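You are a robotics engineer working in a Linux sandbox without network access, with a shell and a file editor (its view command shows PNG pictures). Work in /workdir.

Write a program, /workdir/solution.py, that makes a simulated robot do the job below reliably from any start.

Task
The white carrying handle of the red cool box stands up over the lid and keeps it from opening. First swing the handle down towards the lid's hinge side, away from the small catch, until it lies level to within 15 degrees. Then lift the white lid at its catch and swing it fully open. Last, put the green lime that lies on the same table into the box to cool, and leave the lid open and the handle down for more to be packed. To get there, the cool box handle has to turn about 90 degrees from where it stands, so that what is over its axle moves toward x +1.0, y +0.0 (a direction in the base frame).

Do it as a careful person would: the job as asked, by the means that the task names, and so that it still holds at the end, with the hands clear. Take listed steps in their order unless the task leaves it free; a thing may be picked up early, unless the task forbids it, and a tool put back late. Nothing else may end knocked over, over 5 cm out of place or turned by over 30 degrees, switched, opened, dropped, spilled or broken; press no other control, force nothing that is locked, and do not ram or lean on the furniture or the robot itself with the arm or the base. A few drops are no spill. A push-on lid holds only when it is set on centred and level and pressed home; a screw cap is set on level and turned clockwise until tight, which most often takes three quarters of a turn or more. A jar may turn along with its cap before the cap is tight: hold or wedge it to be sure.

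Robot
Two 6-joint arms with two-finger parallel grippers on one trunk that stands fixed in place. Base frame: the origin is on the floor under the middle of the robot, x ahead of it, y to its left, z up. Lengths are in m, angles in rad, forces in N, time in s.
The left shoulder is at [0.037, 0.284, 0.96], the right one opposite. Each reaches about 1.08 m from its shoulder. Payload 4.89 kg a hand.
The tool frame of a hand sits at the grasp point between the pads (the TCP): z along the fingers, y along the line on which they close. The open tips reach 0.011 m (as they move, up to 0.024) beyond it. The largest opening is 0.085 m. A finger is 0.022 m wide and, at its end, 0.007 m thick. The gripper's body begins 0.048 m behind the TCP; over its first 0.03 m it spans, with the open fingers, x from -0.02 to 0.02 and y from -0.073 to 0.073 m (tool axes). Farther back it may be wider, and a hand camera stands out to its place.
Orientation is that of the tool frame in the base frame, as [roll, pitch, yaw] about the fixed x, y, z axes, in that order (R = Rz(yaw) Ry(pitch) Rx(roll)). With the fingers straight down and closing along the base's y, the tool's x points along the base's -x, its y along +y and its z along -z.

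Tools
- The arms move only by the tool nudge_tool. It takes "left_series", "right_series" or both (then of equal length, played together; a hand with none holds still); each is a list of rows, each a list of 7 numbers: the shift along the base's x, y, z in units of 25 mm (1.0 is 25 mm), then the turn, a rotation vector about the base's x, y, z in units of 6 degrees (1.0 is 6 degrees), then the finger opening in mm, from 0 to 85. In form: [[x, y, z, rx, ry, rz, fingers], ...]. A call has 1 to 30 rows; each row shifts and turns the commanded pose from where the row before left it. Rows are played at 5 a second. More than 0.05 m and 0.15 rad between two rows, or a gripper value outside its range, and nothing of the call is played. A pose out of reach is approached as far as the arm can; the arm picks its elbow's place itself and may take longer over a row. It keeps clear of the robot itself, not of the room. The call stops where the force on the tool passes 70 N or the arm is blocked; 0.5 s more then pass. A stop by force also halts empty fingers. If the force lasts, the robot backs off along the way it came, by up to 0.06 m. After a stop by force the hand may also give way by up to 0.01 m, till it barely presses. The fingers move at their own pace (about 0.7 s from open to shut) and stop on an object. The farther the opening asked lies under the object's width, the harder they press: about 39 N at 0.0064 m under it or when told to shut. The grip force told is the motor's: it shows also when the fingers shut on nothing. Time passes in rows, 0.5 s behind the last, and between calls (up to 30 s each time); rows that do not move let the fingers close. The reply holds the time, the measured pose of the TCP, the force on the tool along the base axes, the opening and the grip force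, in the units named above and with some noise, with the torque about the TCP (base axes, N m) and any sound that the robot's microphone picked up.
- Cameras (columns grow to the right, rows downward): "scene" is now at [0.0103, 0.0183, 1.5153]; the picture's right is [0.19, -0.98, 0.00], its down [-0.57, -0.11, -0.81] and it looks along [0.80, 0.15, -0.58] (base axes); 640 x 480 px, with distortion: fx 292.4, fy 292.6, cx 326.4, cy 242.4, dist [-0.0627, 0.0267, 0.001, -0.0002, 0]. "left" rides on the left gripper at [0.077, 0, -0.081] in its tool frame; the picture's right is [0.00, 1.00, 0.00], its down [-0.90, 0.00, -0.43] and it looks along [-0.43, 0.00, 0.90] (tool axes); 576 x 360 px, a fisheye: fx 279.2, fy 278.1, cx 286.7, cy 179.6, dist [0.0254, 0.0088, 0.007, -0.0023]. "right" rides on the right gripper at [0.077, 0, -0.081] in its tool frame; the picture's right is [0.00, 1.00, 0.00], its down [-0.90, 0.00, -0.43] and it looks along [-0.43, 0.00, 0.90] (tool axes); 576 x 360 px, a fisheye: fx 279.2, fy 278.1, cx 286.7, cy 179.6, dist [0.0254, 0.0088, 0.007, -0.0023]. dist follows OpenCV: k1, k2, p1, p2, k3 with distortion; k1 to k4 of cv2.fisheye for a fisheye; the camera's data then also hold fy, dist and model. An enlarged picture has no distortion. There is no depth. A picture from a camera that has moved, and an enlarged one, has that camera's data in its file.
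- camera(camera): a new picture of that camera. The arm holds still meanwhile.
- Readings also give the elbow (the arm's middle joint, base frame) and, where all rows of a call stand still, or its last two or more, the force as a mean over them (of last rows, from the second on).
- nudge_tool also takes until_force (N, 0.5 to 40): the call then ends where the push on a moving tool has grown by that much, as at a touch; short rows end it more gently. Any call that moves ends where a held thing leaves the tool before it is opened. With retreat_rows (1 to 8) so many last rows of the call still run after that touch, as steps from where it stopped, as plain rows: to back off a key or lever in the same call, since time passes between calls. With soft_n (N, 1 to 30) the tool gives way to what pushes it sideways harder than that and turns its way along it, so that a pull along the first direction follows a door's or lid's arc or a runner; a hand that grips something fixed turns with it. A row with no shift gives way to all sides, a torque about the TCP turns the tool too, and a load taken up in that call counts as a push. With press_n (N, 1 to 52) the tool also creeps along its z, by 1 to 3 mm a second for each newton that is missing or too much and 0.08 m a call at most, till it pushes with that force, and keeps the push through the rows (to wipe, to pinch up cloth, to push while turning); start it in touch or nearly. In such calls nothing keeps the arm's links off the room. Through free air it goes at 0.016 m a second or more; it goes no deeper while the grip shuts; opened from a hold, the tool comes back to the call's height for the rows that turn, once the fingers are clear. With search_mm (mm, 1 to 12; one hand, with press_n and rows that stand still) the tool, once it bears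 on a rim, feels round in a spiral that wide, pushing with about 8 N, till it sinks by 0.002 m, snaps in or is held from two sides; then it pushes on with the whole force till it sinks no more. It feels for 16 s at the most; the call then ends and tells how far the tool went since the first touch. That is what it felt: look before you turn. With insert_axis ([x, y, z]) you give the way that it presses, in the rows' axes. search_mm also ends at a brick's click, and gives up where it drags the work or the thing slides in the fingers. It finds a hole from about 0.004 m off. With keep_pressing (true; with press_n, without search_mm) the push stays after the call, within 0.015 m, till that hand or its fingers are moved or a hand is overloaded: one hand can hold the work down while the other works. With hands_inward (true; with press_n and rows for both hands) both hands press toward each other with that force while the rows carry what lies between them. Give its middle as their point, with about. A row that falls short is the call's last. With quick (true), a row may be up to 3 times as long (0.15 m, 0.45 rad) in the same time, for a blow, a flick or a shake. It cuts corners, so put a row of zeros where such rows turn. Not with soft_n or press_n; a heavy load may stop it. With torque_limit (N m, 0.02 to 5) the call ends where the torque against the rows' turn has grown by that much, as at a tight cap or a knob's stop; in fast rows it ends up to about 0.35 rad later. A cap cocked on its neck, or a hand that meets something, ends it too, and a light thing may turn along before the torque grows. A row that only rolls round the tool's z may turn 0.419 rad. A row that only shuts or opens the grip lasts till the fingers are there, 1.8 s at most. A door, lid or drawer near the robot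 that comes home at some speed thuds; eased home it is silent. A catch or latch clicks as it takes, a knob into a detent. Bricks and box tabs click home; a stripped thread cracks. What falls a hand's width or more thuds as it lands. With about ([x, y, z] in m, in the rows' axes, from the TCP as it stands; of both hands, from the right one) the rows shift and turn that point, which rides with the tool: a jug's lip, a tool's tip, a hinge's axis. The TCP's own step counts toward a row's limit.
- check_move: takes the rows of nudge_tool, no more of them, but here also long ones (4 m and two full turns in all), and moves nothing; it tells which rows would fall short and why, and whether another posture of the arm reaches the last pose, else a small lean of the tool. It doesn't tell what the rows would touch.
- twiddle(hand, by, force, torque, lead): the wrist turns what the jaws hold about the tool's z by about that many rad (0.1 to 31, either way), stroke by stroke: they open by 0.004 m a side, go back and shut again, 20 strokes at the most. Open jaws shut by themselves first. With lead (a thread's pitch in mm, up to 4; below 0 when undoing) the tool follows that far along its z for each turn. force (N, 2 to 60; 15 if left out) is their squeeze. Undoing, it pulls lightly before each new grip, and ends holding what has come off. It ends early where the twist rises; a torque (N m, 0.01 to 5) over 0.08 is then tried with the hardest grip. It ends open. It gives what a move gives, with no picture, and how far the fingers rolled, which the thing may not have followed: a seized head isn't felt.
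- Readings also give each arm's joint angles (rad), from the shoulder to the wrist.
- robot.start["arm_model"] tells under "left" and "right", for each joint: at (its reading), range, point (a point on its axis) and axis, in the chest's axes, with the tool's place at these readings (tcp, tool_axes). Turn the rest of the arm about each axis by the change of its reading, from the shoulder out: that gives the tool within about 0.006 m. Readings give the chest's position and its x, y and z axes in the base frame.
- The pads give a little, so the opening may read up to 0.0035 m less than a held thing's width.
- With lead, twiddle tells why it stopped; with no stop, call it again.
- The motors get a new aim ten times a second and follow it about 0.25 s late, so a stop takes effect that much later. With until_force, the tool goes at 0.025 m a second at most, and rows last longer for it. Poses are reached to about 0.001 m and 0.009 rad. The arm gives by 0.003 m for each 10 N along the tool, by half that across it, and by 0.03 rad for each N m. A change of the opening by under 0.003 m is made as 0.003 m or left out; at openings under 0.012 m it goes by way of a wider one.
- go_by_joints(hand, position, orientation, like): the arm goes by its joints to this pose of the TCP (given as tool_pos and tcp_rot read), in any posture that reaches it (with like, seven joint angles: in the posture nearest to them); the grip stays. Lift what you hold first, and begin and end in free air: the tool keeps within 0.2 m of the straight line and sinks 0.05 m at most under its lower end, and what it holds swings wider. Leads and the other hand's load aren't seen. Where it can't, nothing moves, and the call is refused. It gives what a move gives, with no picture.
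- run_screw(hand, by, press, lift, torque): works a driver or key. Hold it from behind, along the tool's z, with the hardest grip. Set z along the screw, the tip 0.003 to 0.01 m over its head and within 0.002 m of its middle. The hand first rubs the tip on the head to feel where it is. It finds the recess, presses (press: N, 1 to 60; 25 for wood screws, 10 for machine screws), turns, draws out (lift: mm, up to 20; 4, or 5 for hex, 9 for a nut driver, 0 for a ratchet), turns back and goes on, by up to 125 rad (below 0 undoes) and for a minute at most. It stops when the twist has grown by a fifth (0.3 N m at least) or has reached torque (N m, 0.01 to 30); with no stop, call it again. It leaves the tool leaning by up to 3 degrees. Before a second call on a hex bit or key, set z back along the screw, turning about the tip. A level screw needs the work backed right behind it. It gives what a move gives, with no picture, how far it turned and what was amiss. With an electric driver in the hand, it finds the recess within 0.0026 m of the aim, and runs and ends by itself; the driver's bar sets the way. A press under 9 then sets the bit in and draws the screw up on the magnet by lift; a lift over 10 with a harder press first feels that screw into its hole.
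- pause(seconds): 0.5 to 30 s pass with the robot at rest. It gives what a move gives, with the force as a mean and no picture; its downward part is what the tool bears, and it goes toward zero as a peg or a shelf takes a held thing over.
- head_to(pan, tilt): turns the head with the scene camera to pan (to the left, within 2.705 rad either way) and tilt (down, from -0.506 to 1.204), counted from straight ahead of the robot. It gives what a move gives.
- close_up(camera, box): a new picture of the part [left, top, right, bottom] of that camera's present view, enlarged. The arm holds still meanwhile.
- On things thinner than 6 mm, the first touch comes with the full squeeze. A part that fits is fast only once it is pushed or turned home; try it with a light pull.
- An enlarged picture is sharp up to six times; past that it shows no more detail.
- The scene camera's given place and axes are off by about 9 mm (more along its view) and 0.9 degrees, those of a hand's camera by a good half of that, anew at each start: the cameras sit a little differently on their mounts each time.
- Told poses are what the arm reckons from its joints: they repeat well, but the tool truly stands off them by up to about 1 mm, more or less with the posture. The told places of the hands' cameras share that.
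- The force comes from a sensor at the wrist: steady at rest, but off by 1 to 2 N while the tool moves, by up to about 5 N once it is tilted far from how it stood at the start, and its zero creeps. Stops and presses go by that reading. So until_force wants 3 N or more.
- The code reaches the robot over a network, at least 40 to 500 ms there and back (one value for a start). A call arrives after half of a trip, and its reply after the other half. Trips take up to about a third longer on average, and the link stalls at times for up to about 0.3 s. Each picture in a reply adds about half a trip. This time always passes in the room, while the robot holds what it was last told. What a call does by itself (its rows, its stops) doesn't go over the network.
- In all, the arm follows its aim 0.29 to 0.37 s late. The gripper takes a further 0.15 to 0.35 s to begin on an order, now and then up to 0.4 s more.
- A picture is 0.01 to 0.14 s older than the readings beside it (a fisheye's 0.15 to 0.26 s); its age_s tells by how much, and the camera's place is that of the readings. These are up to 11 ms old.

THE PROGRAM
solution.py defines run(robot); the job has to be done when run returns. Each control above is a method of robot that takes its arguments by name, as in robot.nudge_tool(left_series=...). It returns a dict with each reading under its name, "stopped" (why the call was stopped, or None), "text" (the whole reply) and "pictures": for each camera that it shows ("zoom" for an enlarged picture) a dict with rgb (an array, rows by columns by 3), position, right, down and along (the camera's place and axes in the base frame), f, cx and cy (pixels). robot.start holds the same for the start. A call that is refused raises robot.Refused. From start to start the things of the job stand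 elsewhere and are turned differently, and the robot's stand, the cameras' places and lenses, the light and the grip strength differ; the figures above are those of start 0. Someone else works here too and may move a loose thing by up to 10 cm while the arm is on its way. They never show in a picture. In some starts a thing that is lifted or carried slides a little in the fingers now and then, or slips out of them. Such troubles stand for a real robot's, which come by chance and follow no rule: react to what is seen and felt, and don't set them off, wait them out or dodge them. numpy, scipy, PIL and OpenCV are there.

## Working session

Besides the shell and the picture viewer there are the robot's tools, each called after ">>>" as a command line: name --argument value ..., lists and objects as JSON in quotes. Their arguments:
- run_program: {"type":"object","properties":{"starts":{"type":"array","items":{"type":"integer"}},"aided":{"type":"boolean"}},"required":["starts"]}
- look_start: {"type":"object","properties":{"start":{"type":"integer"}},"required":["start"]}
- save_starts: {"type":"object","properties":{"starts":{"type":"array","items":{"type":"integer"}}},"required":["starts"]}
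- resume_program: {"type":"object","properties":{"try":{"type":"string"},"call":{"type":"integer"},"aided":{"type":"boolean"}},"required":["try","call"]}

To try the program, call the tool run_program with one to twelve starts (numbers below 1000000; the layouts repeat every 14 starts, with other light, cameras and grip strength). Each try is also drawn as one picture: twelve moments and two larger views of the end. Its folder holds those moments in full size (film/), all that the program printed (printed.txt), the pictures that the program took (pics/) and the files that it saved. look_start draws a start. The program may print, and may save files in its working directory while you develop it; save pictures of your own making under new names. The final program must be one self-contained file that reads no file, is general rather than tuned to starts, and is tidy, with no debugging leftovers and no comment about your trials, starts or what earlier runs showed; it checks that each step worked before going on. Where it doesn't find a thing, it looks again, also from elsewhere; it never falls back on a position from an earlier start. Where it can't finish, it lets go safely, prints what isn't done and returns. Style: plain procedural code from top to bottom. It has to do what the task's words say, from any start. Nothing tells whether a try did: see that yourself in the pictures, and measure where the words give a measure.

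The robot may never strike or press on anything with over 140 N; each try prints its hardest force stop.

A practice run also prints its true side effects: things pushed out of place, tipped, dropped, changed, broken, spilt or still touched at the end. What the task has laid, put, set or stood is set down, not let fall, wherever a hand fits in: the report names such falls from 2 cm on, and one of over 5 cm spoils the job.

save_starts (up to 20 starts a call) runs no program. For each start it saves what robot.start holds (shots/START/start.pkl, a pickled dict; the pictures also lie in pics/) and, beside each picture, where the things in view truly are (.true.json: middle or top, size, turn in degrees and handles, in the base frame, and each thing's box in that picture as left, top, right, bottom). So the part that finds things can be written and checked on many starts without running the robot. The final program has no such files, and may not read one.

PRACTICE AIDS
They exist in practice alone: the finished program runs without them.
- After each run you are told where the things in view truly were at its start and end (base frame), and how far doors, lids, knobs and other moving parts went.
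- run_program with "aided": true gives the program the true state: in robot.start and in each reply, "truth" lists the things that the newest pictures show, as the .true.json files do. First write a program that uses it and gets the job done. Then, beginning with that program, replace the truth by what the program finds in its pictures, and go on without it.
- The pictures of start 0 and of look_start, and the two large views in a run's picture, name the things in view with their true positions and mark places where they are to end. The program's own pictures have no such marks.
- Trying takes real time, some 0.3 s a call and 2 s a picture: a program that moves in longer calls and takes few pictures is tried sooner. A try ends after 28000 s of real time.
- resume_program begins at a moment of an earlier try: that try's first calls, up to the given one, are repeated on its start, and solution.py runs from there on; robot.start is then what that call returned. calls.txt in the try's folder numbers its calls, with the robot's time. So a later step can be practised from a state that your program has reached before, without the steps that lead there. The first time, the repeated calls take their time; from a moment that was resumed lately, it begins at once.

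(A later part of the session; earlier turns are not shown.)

```bash
cd /workdir/dev; cat p1_model.py p2_io.py
```

```text
"""Swing the cool box's handle down, open its lid by the catch and set the lime into the box.

The box's frame has its origin on the table under the box's middle, x from the catch to the
hinge, y along the hinge and z up. A box pose is [x, y, table height, yaw] in the base frame.
"""
import itertools

import cv2
import numpy as np
from scipy.optimize import least_squares
from scipy.spatial.transform import Rotation

X, Y, Z = np.eye(3)
DEG = np.pi / 180
HANDS = ("left", "right")
CAMERAS = ("scene", "left", "right")

# The left arm (the right one is its mirror image), in m and rad.
SHOULDER = np.array([0.06, 0.42, 0.96])
UPPER_ARM, FOREARM, SIDE_STEP, WRIST_LINK, HAND_LENGTH = 0.425, 0.392, 0.134, 0.1, 0.242
JOINT_LOW = np.array([-2.9, -1.1, 0.25, -1.1, 0.25, -3.0])
JOINT_HIGH = np.array([2.9, 1.9, 2.83, 4.73, 2.88, 3.0])
REST = np.array([-0.3, -0.3, 1.3, 1.0, 1.57, -0.3])
HAND_CAMERA = np.array([0.077, 0.0, -0.081])
HAND_CAMERA_AXES = np.array([[0.0, 1.0, 0.0], [-0.9, 0.0, -0.436], [-0.436, 0.0, 0.9]])
FINGER_HALF, FINGER_THICK = 0.011, 0.007
GOOD_FIT = 0.5
MOUNT_ERROR = np.array([0.004, 0.004, 0.008] + [0.009] * 3 + ([0.003, 0.003, 0.0045] + [0.005] * 3) * 2)

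# The cool box and the lime.
HALF_DEPTH, HALF_LENGTH, BAND, RIM, FLOOR = 0.128, 0.185, 0.254, 0.288, 0.027
HINGE = np.array([0.130, 0.0, 0.289])
LID_THICK, LID_OPEN = 0.072, 105 * DEG
CATCH_OUT, CATCH_THICK, FORK_WIDE = 0.014, 0.0105, 0.034
AXLE = np.array([0.0, 0.0, 0.238])
BAR_RADIUS, BAR_HALF_WIDTH, BAR_HALF_THICK, LEG_SIDE, HANDLE_DOWN = 0.185, 0.012, 0.005, 0.198, 96 * DEG
LIME_RADIUS, LIME_DEPTH, LIME_RELEASE, LIME_GRIP, RIM_GAP = 0.0235, 0.008, 0.06, 5.0, 0.004


# ---------------------------------------------------------------- geometry

def dot(a, b):
    return np.sum(a * b, -1)


def unit(v):
    return v / np.maximum(np.linalg.norm(v, axis=-1, keepdims=True), 1e-9)


def turn(axis, angle):
    """Rotation matrices about an axis, for an angle or an array of angles."""
    vectors = np.multiply.outer(angle, axis)
    return Rotation.from_rotvec(vectors.reshape(-1, 3)).as_matrix().reshape(*vectors.shape[:-1], 3, 3)


def apply(frame, vector):
    return (frame @ np.asarray(vector, float)[..., None])[..., 0]


def frame_of(z, x):
    """The tool frame with this z and with its x as near as can be to the given one."""
    z = unit(z)
    x = unit(x - dot(x, z)[..., None] * z)
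    return np.stack([x, np.cross(z, x), z], -1)


def to_base(box, points):
    return box[:3] + np.asarray(points, float) @ turn(Z, box[3]).T


def to_box(box, points):
    return (points - box[:3]) @ turn(Z, box[3])


def swung_back(points, pivot, angle):
    """Points of the box's frame as seen from a part that has swung about a pivot."""
    x, y, z = np.moveaxis(points - pivot, -1, 0)
    c, s = np.cos(angle), np.sin(angle)
    return c * x - s * z, y, s * x + c * z


def corner_distance(a, b):
    return np.hypot(np.maximum(a, 0), np.maximum(b, 0)) + np.minimum(np.maximum(a, b), 0)


def oblong_distance(x, y, half_x, half_y, radius):
    return corner_distance(np.abs(x) - half_x + radius, np.abs(y) - half_y + radius) - radius


def box_distance(box, points, lid, handle):
    """Distance from points to the walls, the lid and the handle."""
    points = to_box(box, points)
    x, y, z = np.moveaxis(points, -1, 0)
    hollow = oblong_distance(x, y, 0.102, 0.156, 0.02) + 0.03 * np.maximum(RIM - z, 0)
    walls = corner_distance(np.maximum(oblong_distance(x, y, HALF_DEPTH, HALF_LENGTH, 0.03), -hollow), z - RIM)
    x, y, z = swung_back(points, HINGE, lid)
    cover = corner_distance(oblong_distance(x + HINGE[0], y, HALF_DEPTH, HALF_LENGTH, 0.03), np.maximum(-z, z - LID_THICK))
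    x, y, z = swung_back(points, AXLE, handle)
    bow = np.abs(oblong_distance(z, y, BAR_RADIUS, LEG_SIDE, 0.03)) - BAR_HALF_THICK
    strap = corner_distance(np.maximum(bow, -z - BAR_HALF_WIDTH), np.abs(x) - BAR_HALF_WIDTH)
    return np.minimum(np.minimum(walls, cover), strap)


# ---------------------------------------------------------------- the arms

def mirror(hand):
    return np.array([1.0, 1.0 if hand == "left" else -1.0, 1.0])


def joints_for(hand, point, frame):
    """Joint angles, elbow up, for tool poses. Out of reach, the elbow's angle comes out as zero."""
    x, z = frame[..., 0] * mirror(hand), frame[..., 2] * mirror(hand)
    wrist = point * mirror(hand) - HAND_LENGTH * z - SHOULDER
    away = np.maximum(np.hypot(wrist[..., 0], wrist[..., 1]), SIDE_STEP)
    heading = np.arctan2(wrist[..., 1], wrist[..., 0]) + np.arcsin(SIDE_STEP / away)
    out = np.stack([np.cos(heading), np.sin(heading), np.zeros_like(heading)], -1)
    side = np.cross(Z, out)
    link = unit(np.cross(z, side))
    far, high = dot(wrist - WRIST_LINK * link, out), dot(wrist - WRIST_LINK * link, Z)
    elbow = np.arccos(np.clip((far**2 + high**2 - UPPER_ARM**2 - FOREARM**2) / (2 * UPPER_ARM * FOREARM), -1, 1))
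    shoulder = np.arctan2(far, high) - np.arctan2(FOREARM * np.sin(elbow), UPPER_ARM + FOREARM * np.cos(elbow))
    bend = (shoulder + elbow + np.arctan2(link[..., 2], dot(link, out)) + 1.3) % (2 * np.pi) - 1.3
    swing = np.arccos(np.clip(-dot(z, side), -1, 1))
    roll = np.arctan2(dot(np.cross(link, x), z), -dot(link, x))
    return np.stack([-heading, shoulder, elbow, bend, swing, roll], -1)


def tip_length(opening):
    return 0.024 - 0.013 * (opening / 0.085) ** 2.6


def arm_at(hand, joints, opening=0.085):
    """The tool's pose and balls (centres, radii) that cover the arm; the last two are the fingertips."""
    heading, shoulder, elbow, bend, swing, roll = np.moveaxis(joints[..., None], -2, 0)
    out = np.cos(heading) * X - np.sin(heading) * Y
    side = np.cross(Z, out)
    middle = SHOULDER + UPPER_ARM * (np.sin(shoulder) * out + np.cos(shoulder) * Z)
    end = middle + FOREARM * (np.sin(shoulder + elbow) * out + np.cos(shoulder + elbow) * Z) - 0.007 * side
    link = np.cos(shoulder + elbow - bend) * out - np.sin(shoulder + elbow - bend) * Z
    knee = end - (SIDE_STEP - 0.007) * side
    wrist = knee + WRIST_LINK * link
    z = -np.cos(swing) * side - np.sin(swing) * np.cross(link, side)
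    x = -np.cos(roll) * link + np.sin(roll) * np.cross(z, link)
    y = np.cross(z, x)
    tool = wrist + HAND_LENGTH * z
    bones = [(SHOULDER - 0.138 * side, middle - 0.138 * side, 0.065, 7), (middle - 0.1 * side, middle - 0.05 * side, 0.06, 2),
             (middle - 0.007 * side, end + 0.024 * (end - middle), 0.061, 16), (end, knee, 0.04, 8), (knee - 0.01 * link, wrist, 0.04, 6),
             (wrist - 0.02 * z, tool - 0.105 * z, 0.04, 8)]
    balls = [(a + t * (b - a), radius) for a, b, radius, count in bones for t in np.linspace(0, 1, count)]
    balls += [(tool + a * x + b * z, radius) for a, b, radius in
              ((0.092, -0.099, 0.027), (0.06, -0.112, 0.014), (-0.04, -0.09, 0.022), (-0.04, -0.11, 0.022), (0, -0.07, 0.026))]
    for a, b, radius in ((0.056, -0.075, 0.018), (opening / 2 + 0.014, -0.032, 0.017), (opening / 2 + 0.002, 0.006, 0.012)):
        balls += [(tool + sign * a * y + b * z, radius) for sign in (-1, 1)]
    centres = np.stack([ball[0] for ball in balls], -2) * mirror(hand)
    return tool * mirror(hand), frame_of(z * mirror(hand), x * mirror(hand)), centres, np.array([ball[1] for ball in balls])


def joints_now(job, hand):
    return np.delete(job["reading"][hand + "_joint angles"], 2)


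def pose_now(job, hand):
    reading = job["reading"]
    return np.array(reading[hand + "_tool_pos"]), Rotation.from_euler("xyz", reading[hand + "_tcp_rot"]).as_matrix()


def other(hand):
    return HANDS[hand == "left"]


def gap_between(centres, radii, more_centres, more_radii):
    squares = dot(centres, centres)[..., :, None] + dot(more_centres, more_centres)[..., None, :]
    squares = squares - 2 * centres @ np.swapaxes(more_centres, -1, -2)
    return np.min(np.sqrt(np.maximum(squares, 0)) - radii[:, None] - more_radii, (-1, -2))


def room(job, hand, joints, opening=0.085, tips=True, lid=None, handle=None):
    """How far an arm stays from the box, the table and the robot. Negative past a joint's limit."""
    _, _, centres, radii = arm_at(hand, joints, opening)
    if not tips:
        centres, radii = centres[..., :-2, :], radii[:-2]
    lid, handle = job["lid"] if lid is None else lid, job["handle"] if handle is None else handle
    _, _, more_centres, more_radii = arm_at(other(hand), joints_now(job, other(hand)))
    neck = np.linspace([-0.093, 0, 0.8], [-0.06, 0, 1.5], 12)
    body = np.r_[more_centres[::3], neck, [[0, 0, 1.52]]], np.r_[more_radii[::3] + 0.03, np.full(12, 0.05), 0.11]
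    gaps = [np.min(box_distance(job["state"][:4], centres, lid, handle) - radii, -1),
            np.min(centres[..., :42, 2] - radii[:42], -1) - job["state"][2] - 0.08,
            np.min(centres[..., 42:54, 2] - radii[42:54], -1) - job["state"][2] - 0.01,
            gap_between(centres[..., 3::2, :], radii[3::2], *body),
            gap_between(centres[..., 42:, :], radii[42:], centres[..., :25:2, :], radii[:25:2]),
            gap_between(centres[..., 25:42:2, :], radii[25:42:2], centres[..., :4, :], radii[:4])]
    limit = np.minimum(joints - JOINT_LOW, JOINT_HIGH - joints).min(-1)
    return np.where(limit < 0, limit - 0.1, np.min(gaps, 0))


def room_along(job, hand, joints, **how):
    """The room at each pose of paths (last axis but one); a jump of a joint counts as no room."""
    jump = np.abs(np.diff(joints, axis=-2, prepend=joints[..., :1, :])).max(-1) > 0.8
    return np.where(jump, -1, room(job, hand, joints, **how))


# ---------------------------------------------------------------- moving

def rows_for(start, points, frames, openings, pace):
    """Rows of nudge_tool that lead through the poses, at most `pace` metres to a row."""
    (point, frame), rows = start, []
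    for next_point, next_frame, opening in zip(points, frames, np.broadcast_to(openings, len(points))):
        shift = next_point - point
        spin = Rotation.from_matrix(next_frame @ frame.T).as_rotvec()
        count = int(np.ceil(max(np.linalg.norm(shift) / pace, np.linalg.norm(spin) / (3.3 * pace), 0.1)))
        rows += [np.r_[shift / count / 0.025, spin / count / (6 * DEG), 1000 * opening].tolist()] * count
        point, frame = next_point, next_frame
    return rows


def follow(job, hand, points, frames, pace=0.02, openings=None, **options):
    """Take the tool through the poses. True if it got to the last one without a stop."""
    rows = rows_for(pose_now(job, hand), points, frames, job["opening"][hand] if openings is None else openings, pace)
    for first in range(0, len(rows), 30):
        job["reading"] = job["robot"].nudge_tool(**{hand + "_series": rows[first:first + 30]}, **options)
        if job["reading"]["stopped"]:
            return False
    return np.linalg.norm(pose_now(job, hand)[0] - points[-1]) < 0.012


def shift(job, hand, by, pace=0.02, **options):
    point, frame = pose_now(job, hand)
    return follow(job, hand, [point + by], [frame], pace, **options)


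def draw_back(job, hand, distance, pace=0.02):
    return shift(job, hand, -distance * pose_now(job, hand)[1][:, 2], pace)


def set_fingers(job, hand, opening):
    job["opening"][hand] = opening
    job["reading"] = job["robot"].nudge_tool(**{hand + "_series": [[0, 0, 0, 0, 0, 0, 1000 * opening]]})
    settle(job)


def settle(job):
    job["reading"] = job["robot"].pause(seconds=0.5)


def route(job, hand, start, goal):
    """A curve of joint angles through free air that dips no lower than its ends, or None."""
    ends = np.array([start, goal])
    at_ends = room(job, hand, ends)
    wanted = np.full(25, np.clip(at_ends.min() - 0.004, 0.002, 0.04))
    wanted[:5] = min(wanted[0], at_ends[0] - 0.004)
    lowest = min(arm_at(hand, ends)[2][:, 17:, 2].min() - 0.01, job["state"][2] + 0.36)
    t = np.linspace(0, 1, 25)[:, None]
    noise = np.random.default_rng(0).normal(size=(120, 1, 6)) * [1, 1, 1, 1, 1, 0.3]
    for spread in (0.0, 0.3, 0.6, 1.0):
        paths = (1 - t) * start + t * goal + 2 * t * (1 - t) * spread * noise[:120 if spread else 1]
        points, _, centres, _ = arm_at(hand, paths)
        clear = (room(job, hand, paths) > wanted).all(-1) & (centres[..., 17:, 2].min((-1, -2)) > lowest)
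        if clear.any():
            length = np.linalg.norm(np.diff(points, axis=1), axis=-1).sum(-1) + 0.1 * np.abs(np.diff(paths, axis=1)).sum((1, 2))
            return paths[clear][np.argmin(length[clear])]
    return None


def in_reach(job, hand, points, frames):
    """Whether the robot itself finds the way through these poses open."""
    keep = np.unique(np.linspace(0, len(points) - 1, 30).round().astype(int))
    rows = rows_for(pose_now(job, hand), points[keep], frames[keep], 0.085, 10.0)
    return "fall short" not in job["robot"].check_move(**{hand + "_series": rows})["text"]


def travel(job, hand, goal, pace=0.04):
    """Move an arm through free air to these joint angles. True if it got there."""
    start = joints_now(job, hand)
    if np.abs(goal - start).max() < 0.01:
        return True
    legs = [route(job, hand, start, goal)]
    if legs[0] is None:
        legs = [route(job, hand, start, REST), route(job, hand, REST, goal)]
    if any(leg is None for leg in legs):
        return False
    joints = np.concatenate([leg[1:] for leg in legs])
    points, frames = arm_at(hand, joints)[:2]
    way = np.cumsum(np.maximum(np.linalg.norm(np.diff(points, axis=0), axis=1), np.abs(np.diff(joints, axis=0)).max(1) / 4))
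    keep = np.r_[np.diff(way // (0.8 * pace), prepend=0) > 0, True]
    return in_reach(job, hand, points[keep], frames[keep]) and follow(job, hand, points[keep], frames[keep], pace)


def rest(job, hands=HANDS):
    return all([travel(job, hand, REST) for hand in hands])


# ---------------------------------------------------------------- cameras

def take(job, camera, around=None):
    """A new picture; with points given, an enlarged one of what lies round them."""
    if around is None:
        return dict(job["robot"].camera(camera=camera)["pictures"][camera], camera=camera)
    whole = take(job, camera)
    spots = project(job["state"], whole, around)
    size = np.array(whole["rgb"].shape[1::-1])
    low = np.clip(spots.min(0) - 12, 0, size - 40).astype(int)
    high = np.clip(spots.max(0) + 12, low + 39, size - 1).astype(int)
    return dict(job["robot"].close_up(camera=camera, box=[*low.tolist(), *high.tolist()])["pictures"]["zoom"], camera=camera)


def viewpoint(state, picture):
    """The camera's place and axes (as rows), put right by what is known of its mount."""
    axes = np.array([picture["right"], picture["down"], picture["along"]], float)
    mount = (state[4:] * MOUNT_ERROR).reshape(3, 6)[CAMERAS.index(picture["camera"])]
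    return picture["position"] + mount[:3] @ axes, Rotation.from_rotvec(mount[3:]).as_matrix().T @ axes


def lens(picture):
    matrix = np.array([[picture["f"], 0, picture["cx"]], [0, picture.get("fy", picture["f"]), picture["cy"]], [0, 0, 1.0]])
    return cv2.fisheye if picture.get("model") == "fisheye" else cv2, matrix, np.array(picture.get("dist", np.zeros(5)), float)


def project(state, picture, points):
    eye, axes = viewpoint(state, picture)
    model, matrix, distortion = lens(picture)
    local = (np.reshape(points, (-1, 1, 3)) - eye) @ axes.T
    local[..., 2] = np.maximum(local[..., 2], 0.01)
    return model.projectPoints(local, np.zeros(3), np.zeros(3), matrix, distortion)[0].reshape(-1, 2)


def sight_lines(picture, spots):
    """Unit directions, in the camera's own axes, of pixels."""
    model, matrix, distortion = lens(picture)
    flat = model.undistortPoints(np.array(spots, float).reshape(-1, 1, 2), matrix, distortion).reshape(-1, 2)
    return unit(np.c_[flat, np.ones(len(flat))])


def behind_arms(job, eye, directions):
    """Which directions from a camera pass through an arm or close by one."""
    balls = [arm_at(hand, joints_now(job, hand), job["reading"][hand + "_gripper_width"])[2:] for hand in HANDS]
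    centres, radii = np.concatenate([b[0] for b in balls]) - eye, np.concatenate([b[1] for b in balls])
    away = np.linalg.norm(centres, axis=1)
    radii = radii + 0.03 * away
    centres, radii, away = centres[away > radii + 0.01], radii[away > radii + 0.01], away[away > radii + 0.01]
    return np.any(directions @ centres.T > np.sqrt(away**2 - radii**2), axis=1)


def values_at(job, picture, image, points):
    """An image's values at points of the box's frame; NaN where they are out of view or behind an arm."""
    points = to_base(job["state"], points).reshape(-1, 3)
    spots = project(job["state"], picture, points).astype(np.float32)
    values = cv2.remap(image.astype(np.float32), spots[None, :, 0], spots[None, :, 1], cv2.INTER_LINEAR, borderValue=np.nan)[0]
    eye = viewpoint(job["state"], picture)[0]
    return np.where(behind_arms(job, eye, unit(points - eye)), np.nan, values)


def look_at(job, target, eyes, hands=HANDS, unlike=None):
    """Bring a hand's camera to one of the eyes, facing the target, and return that hand.

    Earlier eyes are preferred. With `unlike`, the picture's right has to point away from that direction.
    """
    options = []
    for hand in hands:
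        along = unit(target - eyes)[:, None]
        right = apply(frame_of(along, Z + 0.1 * X + 0.03 * Y), turn(Z, np.arange(0, 360, 20) * DEG)[..., 0])
        axes = np.stack([right, np.cross(along, right), np.broadcast_to(along, right.shape)], -1)
        frames = axes @ HAND_CAMERA_AXES
        joints = joints_for(hand, eyes[:, None] - apply(frames, HAND_CAMERA), frames)
        cost = np.abs(joints - joints_now(job, hand)) @ [1, 1, 1, 0.5, 0.5, 0.2] + 0.15 * np.arange(len(eyes))[:, None]
        good = room(job, hand, joints) > 0.04
        if unlike is not None:
            good &= right @ unlike < -0.6
        options += [(value, hand, goal) for value, goal in zip(cost[good], joints[good])]
    for _, hand, goal in sorted(options, key=lambda option: option[0])[:40:4]:
        if rest(job, [other(hand)]) and travel(job, hand, goal):
            settle(job)
            return hand
    return None


def eyes_round(job, target, heading, distance, rises):
    """Base-frame camera places round a point of the box's frame, the ones nearest the heading first."""
    return to_base(job["state"], [target + distance * turn(Z, heading + aside * DEG) @ turn(Y, -rise * DEG) @ X
                                  for aside in (0, -18, 18, -36, 36) for rise in rises])


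# ---------------------------------------------------------------- seeing the box

def channels(picture, blur=0.7):
    return np.moveaxis(cv2.GaussianBlur(picture["rgb"].astype(np.float32), (0, 0), blur), -1, 0)


def red_mask(picture):
    r, g, b = channels(picture)
    return ((r - np.maximum(g, b) - 0.7 * np.abs(g - b)) / (r + 25) > 0.33).astype(np.uint8)


def red_outline(job, picture):
    """Sight lines along the outline of the box's red body, where no arm is in the way."""
    square = np.ones((5, 5), np.uint8)
    red = cv2.morphologyEx(red_mask(picture), cv2.MORPH_OPEN, square)
    labels, thickness = cv2.connectedComponents(red)[1], cv2.distanceTransform(red, cv2.DIST_L2, 3)
    body = np.isin(labels, np.unique(labels[thickness > max(0.35 * thickness.max(), 7)])).astype(np.uint8)
    r, g, b = channels(picture)
    colour, core = r - (g + b) / 2, cv2.erode(body, square).astype(np.float32)
    level = cv2.GaussianBlur(colour * core, (0, 0), 4) / (cv2.GaussianBlur(core, (0, 0), 4) + 1e-6)
    excess = np.where(cv2.dilate(body, square) > 0, colour - np.maximum(level, 30) / 2, -30).astype(np.float32)
    fine = (cv2.resize(excess, None, fx=3, fy=3) > 0).astype(np.uint8)
    loops = [loop[:, 0] for loop in cv2.findContours(fine, cv2.RETR_EXTERNAL, cv2.CHAIN_APPROX_NONE)[0] if len(loop) > 150]
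    if not loops:
        return np.zeros((0, 3))
    spots = (np.concatenate(loops) - 1) / 3
    spots = spots[::1 + len(spots) // 160]
    lines = sight_lines(picture, spots)
    eye, axes = viewpoint(job["state"], picture)
    inside = np.all((spots > 4) & (spots < np.array(body.shape[::-1]) - 5), axis=1) & (lines[:, 2] > 0.5)
    return lines[inside & ~behind_arms(job, eye, lines @ axes)]


def ring(half_x, half_y, radius, z):
    t = np.linspace(0, np.pi / 2, 6)
    x, y = half_x - radius + radius * np.cos(t), half_y - radius + radius * np.sin(t)
    return np.concatenate([np.c_[a * x, b * y, np.full(6, z)] for a in (-1, 1) for b in (-1, 1)])


RED_BODY = np.r_[ring(0.1212, 0.1776, 0.034, 0.0035), ring(0.128, 0.1837, 0.036, BAND)]
WHITE_BAND = np.r_[ring(0.1294, 0.1862, 0.035, BAND), ring(0.1294, 0.1862, 0.035, RIM)]


def outside_hull(spots, corners):
    hull = corners[cv2.convexHull(corners.astype(np.float32), returnPoints=False)[:, 0]]
    normals = unit(np.roll(hull, -1, 0) - hull)[:, ::-1] * [1, -1]
    return np.max(spots @ normals.T - dot(hull, normals), axis=1)


def misfit(state, picture, lines):
    """By how many pixels the sight lines miss the outline that the box would show."""
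    eye, axes = viewpoint(state, picture)
    facing = frame_of(state[:3] + 0.2 * Z - eye, Z + 0.1 * X + 0.03 * Y)
    seen, body, band = lines @ axes @ facing, (to_base(state, RED_BODY) - eye) @ facing, (to_base(state, WHITE_BAND) - eye) @ facing
    flat = [points[:, :2] / np.maximum(points[:, 2:], 0.02) for points in (seen, body, band)]
    return 290 * np.maximum(seen[:, 2], 0.3) * np.maximum(outside_hull(flat[0], flat[1]), -outside_hull(flat[0], flat[2]))


def robust(misses, scale):
    return scale * np.sign(misses) * np.sqrt(np.log1p((misses / scale) ** 2))


def fit_box(job, pictures, slack=0.0):
    """Update the box's pose and the cameras' mounts. The box may have moved by about `slack` metres.

    Returns the share of the outline that fits, zero if too little is in view. A poor fit changes nothing.
    """
    views = [(picture, red_outline(job, picture)) for picture in pictures]
    views = [view for view in views if len(view[1]) > 25]
    if not views:
        return 0.0
    prior = job["state"]
    root = np.linalg.cholesky(job["spread"] + np.diag(np.r_[slack, slack, 0, 4 * slack, np.zeros(18)] ** 2))

    def misses(step):
        return np.concatenate([misfit(prior + root @ step, *view) for view in views])

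    step = np.zeros(22)
    for scale in (8.0, 1.0):
        fit = least_squares(lambda step: np.r_[step, robust(misses(step), scale) / (1.0 + scale)], step, max_nfev=25)
        step = fit.x
    share = np.mean(np.abs(misses(step)) < 2)
    if share > GOOD_FIT:
        job["state"], job["spread"] = prior + root @ step, root @ np.linalg.inv(fit.jac.T @ fit.jac) @ root.T
    return share


def guess_box(job, picture):
    """Place the box by one picture alone, trying every yaw. True if the outline fits."""
    lines = red_outline(job, picture)[::2]
    if len(lines) < 25:
        return False
    eye, axes = viewpoint(job["state"], picture)
    middle = unit(lines.mean(0))
    wall = eye + 0.15 / np.sqrt(np.mean(1 - (lines @ middle) ** 2)) * middle @ axes

    def misses(box):
        return misfit(np.r_[box, job["state"][4:]], picture, lines)

    fits = []
    for yaw, farther in itertools.product(np.arange(0, 180, 20) * DEG, (0.0, 0.15)):
        box = np.r_[wall + farther * unit(wall - eye) + 0.14 * unit((wall - eye) * [1, 1, 0]) - 0.13 * Z, yaw]
        for scale in (20.0, 2.0):
            fit = least_squares(lambda box: robust(misses(box), scale), box, x_scale=[0.01, 0.01, 0.01, 0.05], max_nfev=15)
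            box = fit.x
        fits.append((fit.cost, box))
    box = min(fits, key=lambda fit: fit[0])[1]
    if np.mean(np.abs(misses(box)) < 2) < 0.65:
        return False
    unknown = [0, 1, 3] if job["spread"][2, 2] < 0.01**2 else [0, 1, 2, 3]
    job["state"][unknown] = box[unknown]
    job["spread"][unknown], job["spread"][:, unknown] = 0, 0
    job["spread"][unknown, unknown] = np.array([0.05, 0.05, 0.05, 0.2])[unknown] ** 2
    return True


def catch_shows(job, camera):
    """Whether the catch hides the middle of the dark seam under the lid on the box's -x side."""
    y, z = np.meshgrid(np.arange(-0.09, 0.091, 0.002), RIM + np.arange(-0.012, 0.0121, 0.0004))
    strip = np.stack([np.full_like(y, -HALF_DEPTH), y, z], -1)
    picture = take(job, camera, around=to_base(job["state"], strip))
    grey = values_at(job, picture, picture["rgb"].mean(-1), strip).reshape(y.shape)
    darkness = np.max(np.minimum(grey[:-12], grey[12:]) - grey[6:-6], axis=0)
    middle, sides = darkness[np.abs(y[0]) < 0.024], darkness[np.abs(y[0]) > 0.046]
    if np.isnan(middle).mean() > 0.5 or np.isnan(sides).mean() > 0.7:
        return False
    job["debug"] = (np.nanmedian(sides), np.nanmedian(middle))
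    return np.nanmedian(sides) > 8 and np.nanmedian(middle) < 0.75 * np.nanmedian(sides)


def handle_lies_level(job, picture):
    """Whether the handle's white leg lies level across the red wall on the hinge's side, and there alone."""
    side = np.sign(to_box(job["state"], picture["position"])[1])
    leg = np.linspace([0, side * LEG_SIDE, 0.05], [0, side * LEG_SIDE, 0.095], 12)
    back, front = (values_at(job, picture, red_mask(picture), AXLE + leg @ turn(Y, angle).T) for angle in (HANDLE_DOWN, -HANDLE_DOWN))
    job["debug"] = (back, front)
    return np.sum(back < 0.5) > 3 + 3 * np.sum(back > 0.5) and np.sum(front > 0.5) > np.sum(front < 0.5)


def rim_shows(job, picture):
    """Whether the red rim, which the lid covers when it is down, is in view."""
    corners = ring(0.117, 0.174, 0.028, RIM)
    rim = np.concatenate([(1 - t) * corners + t * corners * flip for flip in ([1, -1, 1], [-1, 1, 1]) for t in (0.1, 0.3)])
    rim = rim[np.abs(oblong_distance(rim[:, 0], rim[:, 1], 0.117, 0.174, 0.028)) < 0.003]
    red = values_at(job, picture, cv2.dilate(red_mask(picture), np.ones((5, 5), np.uint8)), rim)
    job["debug"] = (np.sum(red > 0.5), np.sum(red <= 0.5), len(red))
    return np.sum(red > 0.5) > max(8, np.sum(red <= 0.5))


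# ---------------------------------------------------------------- seeing the lime

def see_lime(job, picture, height, near=None):
    """The middle and the long axis' heading of a lime-sized, round, yellow-green thing at this height, or None."""
    hue, saturation, value = np.moveaxis(cv2.cvtColor(cv2.GaussianBlur(picture["rgb"], (0, 0), 1.0), cv2.COLOR_RGB2HSV), -1, 0)
    eye, axes = viewpoint(job["state"], picture)
    found = []
    for least in (90, 115, 140):
        mask = ((hue > 24) & (hue < 50) & (saturation > least) & (value > 45)).astype(np.uint8)
        mask = cv2.morphologyEx(mask, cv2.MORPH_OPEN, np.ones((5, 5), np.uint8))
        for loop in cv2.findContours(mask, cv2.RETR_EXTERNAL, cv2.CHAIN_APPROX_NONE)[0]:
            if cv2.contourArea(loop) < 50:
                continue
            lines = sight_lines(picture, loop) @ axes
            facing = frame_of(lines.mean(0), X + 0.1 * Y)
            local = lines @ facing
            flat = (local[:, :2] / local[:, 2:]).astype(np.float32)
            hull = cv2.convexHull(flat)
            (x, y), widths, angle = cv2.fitEllipse(hull * 1000) if len(hull) > 4 else ((0, 0), (1, 1), 0)
            line = unit(facing @ [x / 1000, y / 1000, 1])
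            if line[2] > -0.2:
                continue
            away = (height - eye[2]) / line[2]
            middle, size = eye + away * line, np.sort(widths) / 1000 * away
            filled = cv2.contourArea(flat) * away**2 / max(np.pi / 4 * size[0] * size[1], 1e-9)
            odd = abs(size[0] - 0.047) / 0.012 + max(size[1] - 0.06, 0.047 - size[1], 0) / 0.012 + abs(filled - 1) / 0.2
            if odd < 1.3 and np.hypot(*middle[:2]) < 1.25 and (near is None or np.linalg.norm(middle - near) < 0.15):
                long = facing @ [-np.sin(angle * DEG), np.cos(angle * DEG), 0]
                long = long - line * long[2] / line[2]
                inner = cv2.drawContours(np.zeros_like(mask), [loop], -1, 1, -1) > 0
                found.append((odd - np.median(saturation[inner]) / 40 + least / 100, middle, np.arctan2(long[1], long[0]), size, odd))
    job["debug"] = [(np.round(f[0], 2), f[1].round(3), f[3].round(3), round(f[4], 2)) for f in found]
    return min(found, key=lambda thing: thing[0])[1:3] if found else None
```

```bash
cd /workdir/dev; cat p3_plans.py p4_steps.py
```

```text
# ---------------------------------------------------------------- the handle

def handle_path(along, finger, twist, last_twist, tilt):
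    """Tool poses in the box's frame, with the handle's angle at each.

    The open hand leans, so that one finger is low and one is high, and comes down astride the bar.
    The high finger tips the bar onto the low one and swings across it. The low finger then lowers
    the bar, which leaves nothing between the bar and the lid's corner.
    """
    # Each step: the handle's angle, the share of the twist, the low tip's depth past the bar and its gap behind it.
    steps = [(0, 1, -0.045, 0.010), (0, 1, 0.044, 0.010), (8, 1, 0.043, 0.005), (19, 1, 0.035, 0),
             (22, 1, 0.014, 0), (23, 0.5, 0.014, 0)]
    steps += [(bar, 0, np.interp(bar, [45, 75], [0.014, 0.022]), np.interp(bar, [60, 85], [0, 0.004])) for bar in np.linspace(25, 97, 13)]
    steps += [(97, 0, 0.022, 0.012), (97, 0, -0.04, 0.012)]
    bar, twisted, depth, behind = np.array(steps, float).T
    bar = bar * DEG
    lean = turn(Y, tilt * np.clip((bar / DEG - 35) / 62, 0, 1))
    frames = lean @ turn(Z, last_twist + twisted * (twist - last_twist)) @ frame_of(-Z, X) @ turn(X, finger * 21 * DEG)
    corner = AXLE + along * Y + apply(turn(Y, bar), [BAR_HALF_WIDTH, 0, BAR_RADIUS + BAR_HALF_THICK])
    spread = FINGER_HALF * np.abs(dot(frames[..., 0], lean[..., 0])) + FINGER_THICK / 2 * np.abs(dot(frames[..., 1], lean[..., 0]))
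    tip = corner + (behind + spread)[:, None] * lean[..., 0] - depth[:, None] * lean[..., 2]
    points = tip - apply(frames, [0, finger * (0.085 + FINGER_THICK) / 2, tip_length(0.085)])
    return points, frames, np.minimum(bar, HANDLE_DOWN)


def handle_plans(job):
    """Ways to lower the handle that are in reach and clear of everything, the best first."""
    box, plans = job["state"][:4], []
    for hand, along, finger, last, tilt in itertools.product(
            HANDS, (0.0, -0.05, 0.05, -0.1, 0.1), (-1, 1), (0, 12, 24), (32, 24, 16, 8, 0)):
        points, frames, bar = handle_path(along, finger, finger * 48 * DEG, -finger * last * DEG, tilt * DEG)
        points, frames = to_base(box, points), turn(Z, box[3]) @ frames
        joints = joints_for(hand, points, frames)
        if joints[:, 2].min() > JOINT_LOW[2]:
            gap = room_along(job, hand, joints, tips=False, handle=np.pi).min()
            if gap > 0.008:
                merit = tilt + 500 * min(gap, 0.025) - 3500 * along**2 - 0.2 * abs(last) + 10 * min(joints[:, 2].min(), 0.7)
                plans.append((merit, hand, points, frames, (along, finger, last, tilt, gap)))
    return [plan[1:] for plan in sorted(plans, key=lambda plan: -plan[0])]


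# ---------------------------------------------------------------- the lid

def fork_pose(camera_side, yaw, pitch, opening, corner):
    """Tool poses in the box's frame for fingers one above the other, by the upper tip's leading corner."""
    frames = turn(Y, pitch) @ turn(Z, yaw) @ frame_of(X, camera_side * Y)
    edge = -camera_side * np.sign(yaw) * FINGER_HALF
    reach = np.stack(np.broadcast_arrays(edge, camera_side * opening / 2, tip_length(opening)), -1)
    return corner - apply(frames, reach), frames


def lid_path(camera_side, yaw, first_pitch, last_pitch, last_angle):
    """Tool poses in the box's frame, openings and the lid's angles, for a swing with the catch between the fingers.

    The lower finger lifts the catch; past the balance the upper one holds it back.
    """
    lid = np.linspace(0, last_angle, 23)
    pitch = first_pitch + (last_pitch - first_pitch) * lid / LID_OPEN
    lag = lid - pitch
    opening = np.interp(lag, [0, 55 * DEG], [0.020, 0.046])
    out = 0.002 + FINGER_THICK * np.maximum(-np.sin(lag), 0)
    up = CATCH_THICK + (CATCH_OUT - out) * np.tan(np.clip(lag, 0, 60 * DEG)) + 0.004
    corner = HINGE + apply(turn(Y, lid), np.c_[-HINGE[0] - HALF_DEPTH - out, np.zeros_like(lid), up])
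    return *fork_pose(camera_side, yaw, pitch, opening, corner), opening, lid


def lid_plans(job):
    """Ways to open the lid that are in reach and clear of everything, the best first."""
    box, plans = job["state"][:4], []
    for hand, side, yaw, first, last in itertools.product(
            HANDS, (-1, 1), (0, -15, 15, -30, 30, -45, 45), (2, 8, 14), (70, 60, 50, 40, 30)):
        for end in (106, 100, 95, 90, 85):
            points, frames, opening, lid = lid_path(side, yaw * DEG, first * DEG, last * DEG, end * DEG)
            points = np.r_[points[:1] - 0.05 * frames[0, :, 2], points, points[-1:] - 0.04 * frames[-1, :, 2]]
            joints = joints_for(hand, to_base(box, points), turn(Z, box[3]) @ np.r_[frames[:1], frames, frames[-1:]])
            if joints[:, 2].min() > JOINT_LOW[2]:
                gap = room_along(job, hand, joints, opening=0.045, tips=False, lid=np.r_[0, lid, lid[-1]][:, None]).min()
                if gap > 0.008:
                    merit = 2 * end + 0.5 * min(last, 60) - 0.3 * abs(yaw) - first + 500 * min(gap, 0.02) + 10 * min(joints[:, 2].min(), 0.7)
                    plans.append((merit, hand, (side, yaw * DEG, first * DEG, last * DEG, end * DEG), gap))
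                break
    return [plan[1:] for plan in sorted(plans, key=lambda plan: -plan[0])]


# ---------------------------------------------------------------- the lime

def grasp_plans(job, hand, middle, heading):
    """Tool poses across the lime's short axis that have a clear way in along the fingers, with their merits, the best first."""
    choices = np.array(list(itertools.product((0, 180), (0, -15, 15, -30, 30, -60, 60, 90), np.arange(-48, 49, 12), (0, -12, 12))))
    flip, askew, pitch, lean = choices.T * DEG
    frames = turn(Z, heading + flip + askew) @ frame_of(-Z, X) @ turn(Y, pitch) @ turn(X, lean)
    points = middle - LIME_DEPTH * frames[..., 2]
    way_in = points[:, None] - np.array([0.14, 0.07, 0.0])[:, None] * frames[:, None, :, 2]
    joints = joints_for(hand, way_in, frames[:, None])
    gaps = room_along(job, hand, joints).min(-1)
    effort = np.abs(joints[:, 0] - joints_now(job, hand)).sum(-1) + 20 * np.maximum(0.6 - joints[..., 2].min(-1), 0)
    merits = 600 * np.minimum(gaps, 0.03) - np.abs(choices) @ [0, 0.4, 0.15, 0.4] - 2 * effort
    return [(merits[k], points[k], frames[k]) for k in np.argsort(-merits) if gaps[k] > 0.008]


def carrying_pose(box, stance):
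    """Tool poses for stances: the lime's place in the box's frame, then two leans and the roll of the tool."""
    lean_x, lean_y, roll = np.moveaxis(stance[..., 3:], -1, 0)
    frames = turn(X, lean_x) @ turn(Y, lean_y) @ turn(Z, roll) @ frame_of(-Z, X)
    return to_base(box, stance[..., :3]) - LIME_DEPTH * frames[..., 2], frames


def best_stance(job, hand, usual, spread, merit_of, rounds):
    """Search round a stance for the best one over the box's floor. Returns its merit, the stance and its room."""
    random, middle, width = np.random.default_rng(0), usual, np.array(spread)
    for _ in range(rounds):
        stances = middle + width * random.normal(size=(160, 6))
        stances[:, :3] = np.clip(stances[:, :3], [-0.07, -0.12, FLOOR + LIME_RADIUS - 0.005], [0.07, 0.12, 1])
        joints = joints_for(hand, *carrying_pose(job["state"][:4], stances))
        gaps = room(job, hand, joints, LIME_RELEASE)
        merits = merit_of(stances, gaps) + 0.02 * np.minimum(joints[:, 2], 0.5)
        best = np.argsort(-merits)[:16]
        middle, width = stances[best].mean(0), 0.35 * width + 0.8 * stances[best].std(0)
    return merits[best[0]], stances[best[0]], gaps[best[0]]


def lowering_plan(job, hand):
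    """Tool poses from over the open box down to its floor, or as near to it as the arm clears the rim; or None.

    The box is about as deep as the hand is long, so the way is built level by level from the bottom up.
    """
    def deep(stances, gaps):
        return 4 * np.minimum(gaps - RIM_GAP, 0) + 0.3 * np.minimum(gaps, 0.02) - stances[:, 2]

    def roomy(stances, gaps):
        return np.minimum(gaps, 0.03) - 0.001 * np.sum(((stances - way[-1]) / [0.008, 0.008, 1, 0.04, 0.04, 0.06]) ** 2, -1)

    guesses = [np.array([-0.03, y, 0.07, lean, 0.2, roll * DEG])
               for (y, lean), roll in itertools.product(((0.02, -0.25), (-0.07, 0.0), (0.02, 0.25)), (0, 120, 240))]
    bottoms = [best_stance(job, hand, guess, [0.03, 0.04, 0.02, 0.15, 0.15, 0.8], deep, 16) for guess in guesses]
    for _, bottom, gap in sorted(bottoms, key=lambda found: -found[0])[:4]:
        way, gaps = [bottom], [gap]
        for height in np.r_[np.arange(bottom[2] + 0.02, RIM + 0.06, 0.02), RIM + 0.08]:
            _, stance, gap = best_stance(job, hand, np.r_[way[-1][:2], height, way[-1][3:]], [0.008, 0.008, 0, 0.04, 0.04, 0.06], roomy, 5)
            way, gaps = way + [stance], gaps + [gap]
        job["debug"] = (np.array(way[::-1]), np.array(gaps[::-1]), bottom[2])
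        if min(gaps) > RIM_GAP - 0.001 and bottom[2] < FLOOR + LIME_RADIUS + 0.035:
            return carrying_pose(job["state"][:4], np.array(way[::-1]))
    return None


# ---------------------------------------------------------------- the box's steps

def find_box(job):
    """Place the box roughly, turning the head until it shows. Its x stays on the side where it was."""
    pan, tilt = job["robot"].start["head pan, tilt"]
    ahead = job["state"][3]
    for aside, down in ((0, 0), (0, 0.3), (0.6, 0.1), (-0.6, 0.1), (1.2, 0.1), (-1.2, 0.1)):
        job["reading"] = job["robot"].head_to(pan=pan + aside, tilt=min(tilt + down, 1.2))
        picture = take(job, "scene")
        if guess_box(job, picture):
            job["state"][3] = ahead + (job["state"][3] - ahead + np.pi / 2) % np.pi - np.pi / 2
            fit_box(job, [picture] + [take(job, hand) for hand in HANDS])
            return True
    return False


def view_side(job, heading, distance, hands=HANDS, unlike=None):
    """A hand camera's picture of the box's side that faces this heading in its frame, or None."""
    wall = turn(Z, heading) @ X * [HALF_DEPTH, HALF_LENGTH, 0] + 0.21 * Z
    hand = look_at(job, to_base(job["state"], wall), eyes_round(job, wall, heading, distance, (35, 45, 25, 55)), hands, unlike)
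    return hand and take(job, hand)


def view_ends(job, hands=HANDS):
    """Pictures of the box's ends, one at a time, the robot's right one first."""
    headings = sorted((-np.pi / 2, np.pi / 2), key=lambda heading: np.sin(heading + job["state"][3]))
    for heading, hand in itertools.product(headings, hands):
        picture = view_side(job, heading, 0.27, [hand])
        if picture:
            yield picture


def survey(job):
    """Measure the box from the side that has the catch and from an end.

    One hand's camera takes all the views, the first one both ways up, so that its mount's error cancels.
    """
    if not (find_box(job) and rest(job)):
        return False
    for _ in range(2):
        hands, unlike = HANDS, None
        for slack in (0.01, 0.0):
            front = view_side(job, np.pi, 0.32, hands, unlike)
            if front:
                if fit_box(job, [front, take(job, "scene")], slack) <= GOOD_FIT:
                    return False
                job["catch known"] = job["catch known"] or catch_shows(job, front["camera"])
                hands, unlike = [front["camera"]], np.array(front["right"])
        if job["catch known"]:
            end = next(view_ends(job, hands), None)
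            return not end or fit_box(job, [end]) > GOOD_FIT
        job["state"][3] += np.pi
    return False


def box_moved(job, hand):
    """Whether the head's and the idle hand's cameras show the box elsewhere than it was measured."""
    trial = dict(job)
    share = fit_box(trial, [take(job, "scene"), take(job, other(hand))], slack=0.05)
    change = (trial["state"] - job["state"])[[0, 1, 3]] * [1, 1, HALF_LENGTH]
    doubt = np.sqrt(np.diag(trial["spread"])[[0, 1, 3]]) * [1, 1, HALF_LENGTH]
    job["debug"] = (share, change, doubt)
    return 0 < share <= GOOD_FIT or np.any(np.abs(change) > 0.005 + 3 * doubt)


def handle_is_down(job):
    return any(handle_lies_level(job, picture) for picture in view_ends(job))


def lower_handle(job, attempt):
    """Tip the handle over toward the hinge, let it down on a finger and see that it lies level."""
    if attempt and handle_is_down(job):
        job["handle"] = HANDLE_DOWN
        return True
    for hand, points, frames, *info in handle_plans(job)[attempt:][:12:2]:
        print("handle plan", hand, info)
        if rest(job) and travel(job, hand, joints_for(hand, points[0], frames[0])) and in_reach(job, hand, points, frames):
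            if box_moved(job, hand):
                return False
            if not follow(job, hand, points, frames, until_force=8):
                draw_back(job, hand, 0.07)
            if rest(job) and handle_is_down(job):
                job["handle"] = HANDLE_DOWN
            break
    return job["handle"] == HANDLE_DOWN


def feel_catch(job, hand, way):
    """Touch the lid's front and then the catch's top, and put the box's pose right by that. False if one is missed."""
    ahead = turn(Z, job["state"][3]) @ X
    point, frame = fork_pose(*way[:3], FORK_WIDE, [-HALF_DEPTH - 0.002, 0, HINGE[2] + CATCH_THICK])
    touching = to_base(job["state"], point)
    if not follow(job, hand, [touching - 0.008 * ahead + 0.009 * Z], [turn(Z, job["state"][3]) @ frame], 0.01, until_force=5):
        return False
    if shift(job, hand, 0.024 * ahead, 0.002, until_force=3.5):
        return False
    shift(job, hand, -0.002 * ahead)
    if shift(job, hand, -0.022 * Z, 0.002, until_force=3.5):
        return False
    error = pose_now(job, hand)[0] - touching
    print("touch error", error @ ahead, error[2])
    job["state"][:3] += (error @ ahead) * ahead + error[2] * Z
    job["spread"][2], job["spread"][:, 2] = 0, 0
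    job["spread"][2, 2] = 0.0005**2
    return True


def swing_lid(job, hand, way):
    """Swing the lid open with the catch between the fingers. If it resists, ease it shut again."""
    points, frames, openings, _ = lid_path(*way)
    points, frames = to_base(job["state"], points), turn(Z, job["state"][3]) @ frames
    if follow(job, hand, points, frames, openings=openings, until_force=14):
        job["lid"], job["opening"][hand] = LID_OPEN, openings[-1]
    else:
        back = slice(np.argmin(np.linalg.norm(points - pose_now(job, hand)[0], axis=1)), None, -1)
        follow(job, hand, points[back], frames[back], openings=openings[back], until_force=25)


def open_lid(job, attempt):
    """Open the lid by its catch and see that it stays open."""
    for hand, way, *info in lid_plans(job)[attempt:][:24:4]:
        print("lid plan", hand, np.round(way, 2), info)
        points, frames = lid_path(*way)[:2]
        points, frames = to_base(job["state"], points), turn(Z, job["state"][3]) @ frames
        before = joints_for(hand, points[0] - 0.05 * frames[0, :, 2], frames[0])
        if rest(job) and travel(job, hand, before) and in_reach(job, hand, points, frames):
            if box_moved(job, hand):
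                return False
            set_fingers(job, hand, FORK_WIDE)
            if feel_catch(job, hand, way):
                swing_lid(job, hand, way)
            draw_back(job, hand, 0.045)
            rest(job)
            set_fingers(job, hand, 0.085)
            job["lid"] = LID_OPEN if any(rim_shows(job, take(job, camera)) for camera in CAMERAS) else 0.0
            break
    return job["lid"] == LID_OPEN
```

```bash
cd /workdir/dev; cat faults.py debug_tail.py ed.py sum.sh brief.sh
```

```text
# ======== fault injection, practice only
def _inject(fault):
    g = globals()
    count = {"see": 0, "survey": 0, "follow": 0, "travel": 0}
    see, surv, fol, trav = g["see_lime"], g["survey"], g["follow"], g["travel"]
    print("FAULT", fault)

    def see2(job, *a, **k):
        out = see(job, *a, **k)
        count["see"] += 1
        if out and fault[0] == "lime" and count["see"] <= fault[1]:
            out = (out[0] + fault[2], out[1])
        return out

    def survey2(job):
        ok = surv(job)
        count["survey"] += 1
        if fault[0] == "box" and count["survey"] == fault[1]:
            job["state"] = job["state"] + np.r_[fault[2], np.zeros(18)]
        return ok

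    def follow2(job, hand, points, frames, *a, **k):
        if job["taken"] and fault[0] == "slip":
            count["follow"] += 1
            if count["follow"] == fault[1]:
                p0, f0 = pose_now(job, hand)
                n = int(len(points) * fault[2])
                fol(job, hand, points[:n] if n else [p0 + fault[2] * (points[0] - p0)], frames[:n] if n else [f0], *a, **k)
                print("SLIP at", pose_now(job, hand)[0])
                keep = job["opening"][hand]
                set_fingers(job, hand, 0.06)
                set_fingers(job, hand, keep)
                return False
        return fol(job, hand, points, frames, *a, **k)
    g["see_lime"], g["survey"], g["follow"] = see2, survey2, follow2


_run2 = run


def run(robot):
    _note(robot.start)
    box = _true_box()
    layout = int(np.argmin([np.hypot(box[0] - x, box[1] - y) for x, y in ((0.576, 0.192), (0.556, 0.207), (0.665, 0.171), (0.531, 0.143), (0.606, 0.228), (0.619, 0.232), (0.623, 0.193), (0.55, 0.008), (0.641, 0.234), (0.586, 0.215), (0.578, 0.268), (0.503, 0.157), (0.598, 0.291), (0.488, 0.036))]))
    _inject(FAULTS[layout])
    _run2(robot)


FAULTS = {0: ("lime", 1, np.array([-0.07, 0.07, 0])), 1: ("lime", 2, np.array([-0.1, 0, 0])), 2: ("lime", 3, np.array([0.0, 0.07, 0])),
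          3: ("box", 1, [0.04, -0.05, 0, 0.0]), 4: ("box", 2, [-0.03, -0.02, 0, 0.1]), 5: ("box", 3, [0.02, 0.06, 0, 0.0]),
          6: ("slip", 1, 0.6), 7: ("slip", 2, 0.5), 8: ("slip", 3, 0.3), 9: ("slip", 4, 0.6), 10: ("box", 2, [-0.012, 0.0, 0, 0.0]), 12: ("slip", 2, 0.95)}


# ======== practice logging only
import time as _time, pickle as _pickle
np.set_printoptions(precision=4, suppress=True, linewidth=200)
_seen = {}
_print = print


def print(*a):
    with open("log.txt", "a") as f:
        _print(*a, file=f)
    if str(a[0]).startswith(("Done", "Not done", "Refused")):
        _print(*a)



def _note(r):
    t = r.get("truth") if isinstance(r, dict) else None
    if t:
        for th in (t["things"] if isinstance(t, dict) else t):
            _seen[th["name"]] = th


def _true_box():
    if "cool box handle" not in _seen or "cool box lid" not in _seen:
        return None
    c = np.array(_seen["cool box handle"]["pivot"])[:2]
    if "_yaw" not in _seen:
        d = np.array(_seen["cool box lid"]["pivot"])[:2] - np.array(_seen["cool box lid"]["handles"][0])[:2]
        _seen["_yaw"] = np.arctan2(d[1], d[0])
    return np.array([c[0], c[1], 0.75, _seen["_yaw"]])


class _Logged:
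    def __init__(self, robot):
        self.robot, self.start, self.n = robot, robot.start, 0
        self.Refused = robot.Refused
        _note(robot.start)
        _true_box()

    def __getattr__(self, name):
        def call(**kw):
            r = getattr(self.robot, name)(**kw)
            _note(r)
            if name == "check_move":
                if "fall short" in r["text"]:
                    print("   check_move:", r["text"][:200])
            elif name == "nudge_tool":
                hand = "left" if "left_series" in kw else "right"
                print("   t %.1f %s rows %d %s pos %s F %s w %s g %s %s %s" % (r["time"], hand, len(kw[hand + "_series"]), {k: v for k, v in kw.items() if "series" not in k} or "", r[hand + "_tool_pos"], r[hand + "_contact_force"], r[hand + "_gripper_width"], r[hand + "_grasp_force"], (r["stopped"] or "")[:90], [l for l in r["text"].split("\n") if l.strip() and not l.startswith(("stops so far", "time", "left_", "right_", "chest", "head pan", "stopped in", "right joints allow", "left joints allow"))] or ""))
            return r
        return call


def _wrap(name):
    inner = globals()[name]

    def outer(job, *a, **kw):
        job["debug"] = None
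        t = _time.process_time()
        out = inner(job, *a, **kw)
        extra = ""
        if name in ("fit_box", "guess_box") and _true_box() is not None:
            e = job["state"][:4] - _true_box()
            e[3] = (e[3] + np.pi / 2) % np.pi - np.pi / 2
            extra = "err(mm, box axes) %s yaw %.2f deg, sd %s" % ((e[:3] @ turn(Z, job["state"][3]) * 1000).round(1), e[3] / DEG, (np.sqrt(np.diag(job["spread"]))[:3] * 1000).round(1))
        if name == "see_lime" and out is not None and "lime" in _seen:
            extra = "err(mm) %s heading %.0f" % (((out[0] - _seen["lime"]["centre"]) * 1000).round(1), (out[1] / DEG - _seen["lime"]["yaw"] + 90) % 180 - 90)
        parts = {k: _seen[k].get("now") for k in _seen if k != "_yaw" and "now" in _seen[k]} if name in ("handle_lies_level", "rim_shows", "box_moved") else ""
        print("%s -> %s %s %s %s (%.1fs)" % (name, out, extra, str(job.get("debug") if job.get("debug") is not None else "").replace("np.float64", "").replace("np.float32", "").replace("np.int64", "").replace("array", "").replace(", dtype=float32", ""), parts, _time.process_time() - t))
        return out
    globals()[name] = outer


for _name in ("fit_box", "guess_box", "catch_shows", "handle_lies_level", "rim_shows", "see_lime", "box_moved", "look_at"):
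    _wrap(_name)
_run = run


def run(robot):
    _run(_Logged(robot))

def sub(f, a, b):
    s = open('/workdir/dev/' + f).read(); assert s.count(a) == 1, (f, a, s.count(a)); open('/workdir/dev/' + f, 'w').write(s.replace(a, b))
def between(f, a, b, new):
    s = open('/workdir/dev/' + f).read(); i = s.index(a); j = s.index(b, i) if b else len(s); open('/workdir/dev/' + f, 'w').write(s[:i] + new + s[j:])
#!/bin/bash
# one-screen summary of runs
for r in "$@"; do echo "== $r: $(grep -c '^guess_box' $r/log.txt) surveys, $(grep -c 'look_at -> None' $r/log.txt) no-look; $(grep -E 'touch error|release' $r/log.txt | sed -E 's/(\.[0-9]{4})[0-9]+/\1/g; s/touch error/T/; s/release/R/' | tr '\n' ' ')"
grep -E "stopped|leant|check_move|\['|box_moved -> True|see_lime -> None|-> False" $r/log.txt | grep -vE "until_force': 3.5.*force on the tool changed|box_moved -> False" | sed -E 's/the force on the tool changed by as much as was asked.*the /FORCE /; s/np.float64//g' | cut -c1-${W:-260}; done
#!/bin/bash
# the notable lines of a run's log
for r in "$@"; do echo "== $r"; grep -vE "^   t .*g [0-9.]+ +$|^look_at -> (left|right)" $r/log.txt | sed -E 's/^(see_lime -> )\(array\([^)]*\), np.float64\([^)]*\)\)/\1/; s/the force on the tool changed by as much as was asked.*the /FORCE /; s/\{.cool box handle.: ([-0-9.]+), .cool box lid.: ([-0-9.]+)\}/[h \1 l \2]/' | cut -c1-${W:-190}; done
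```

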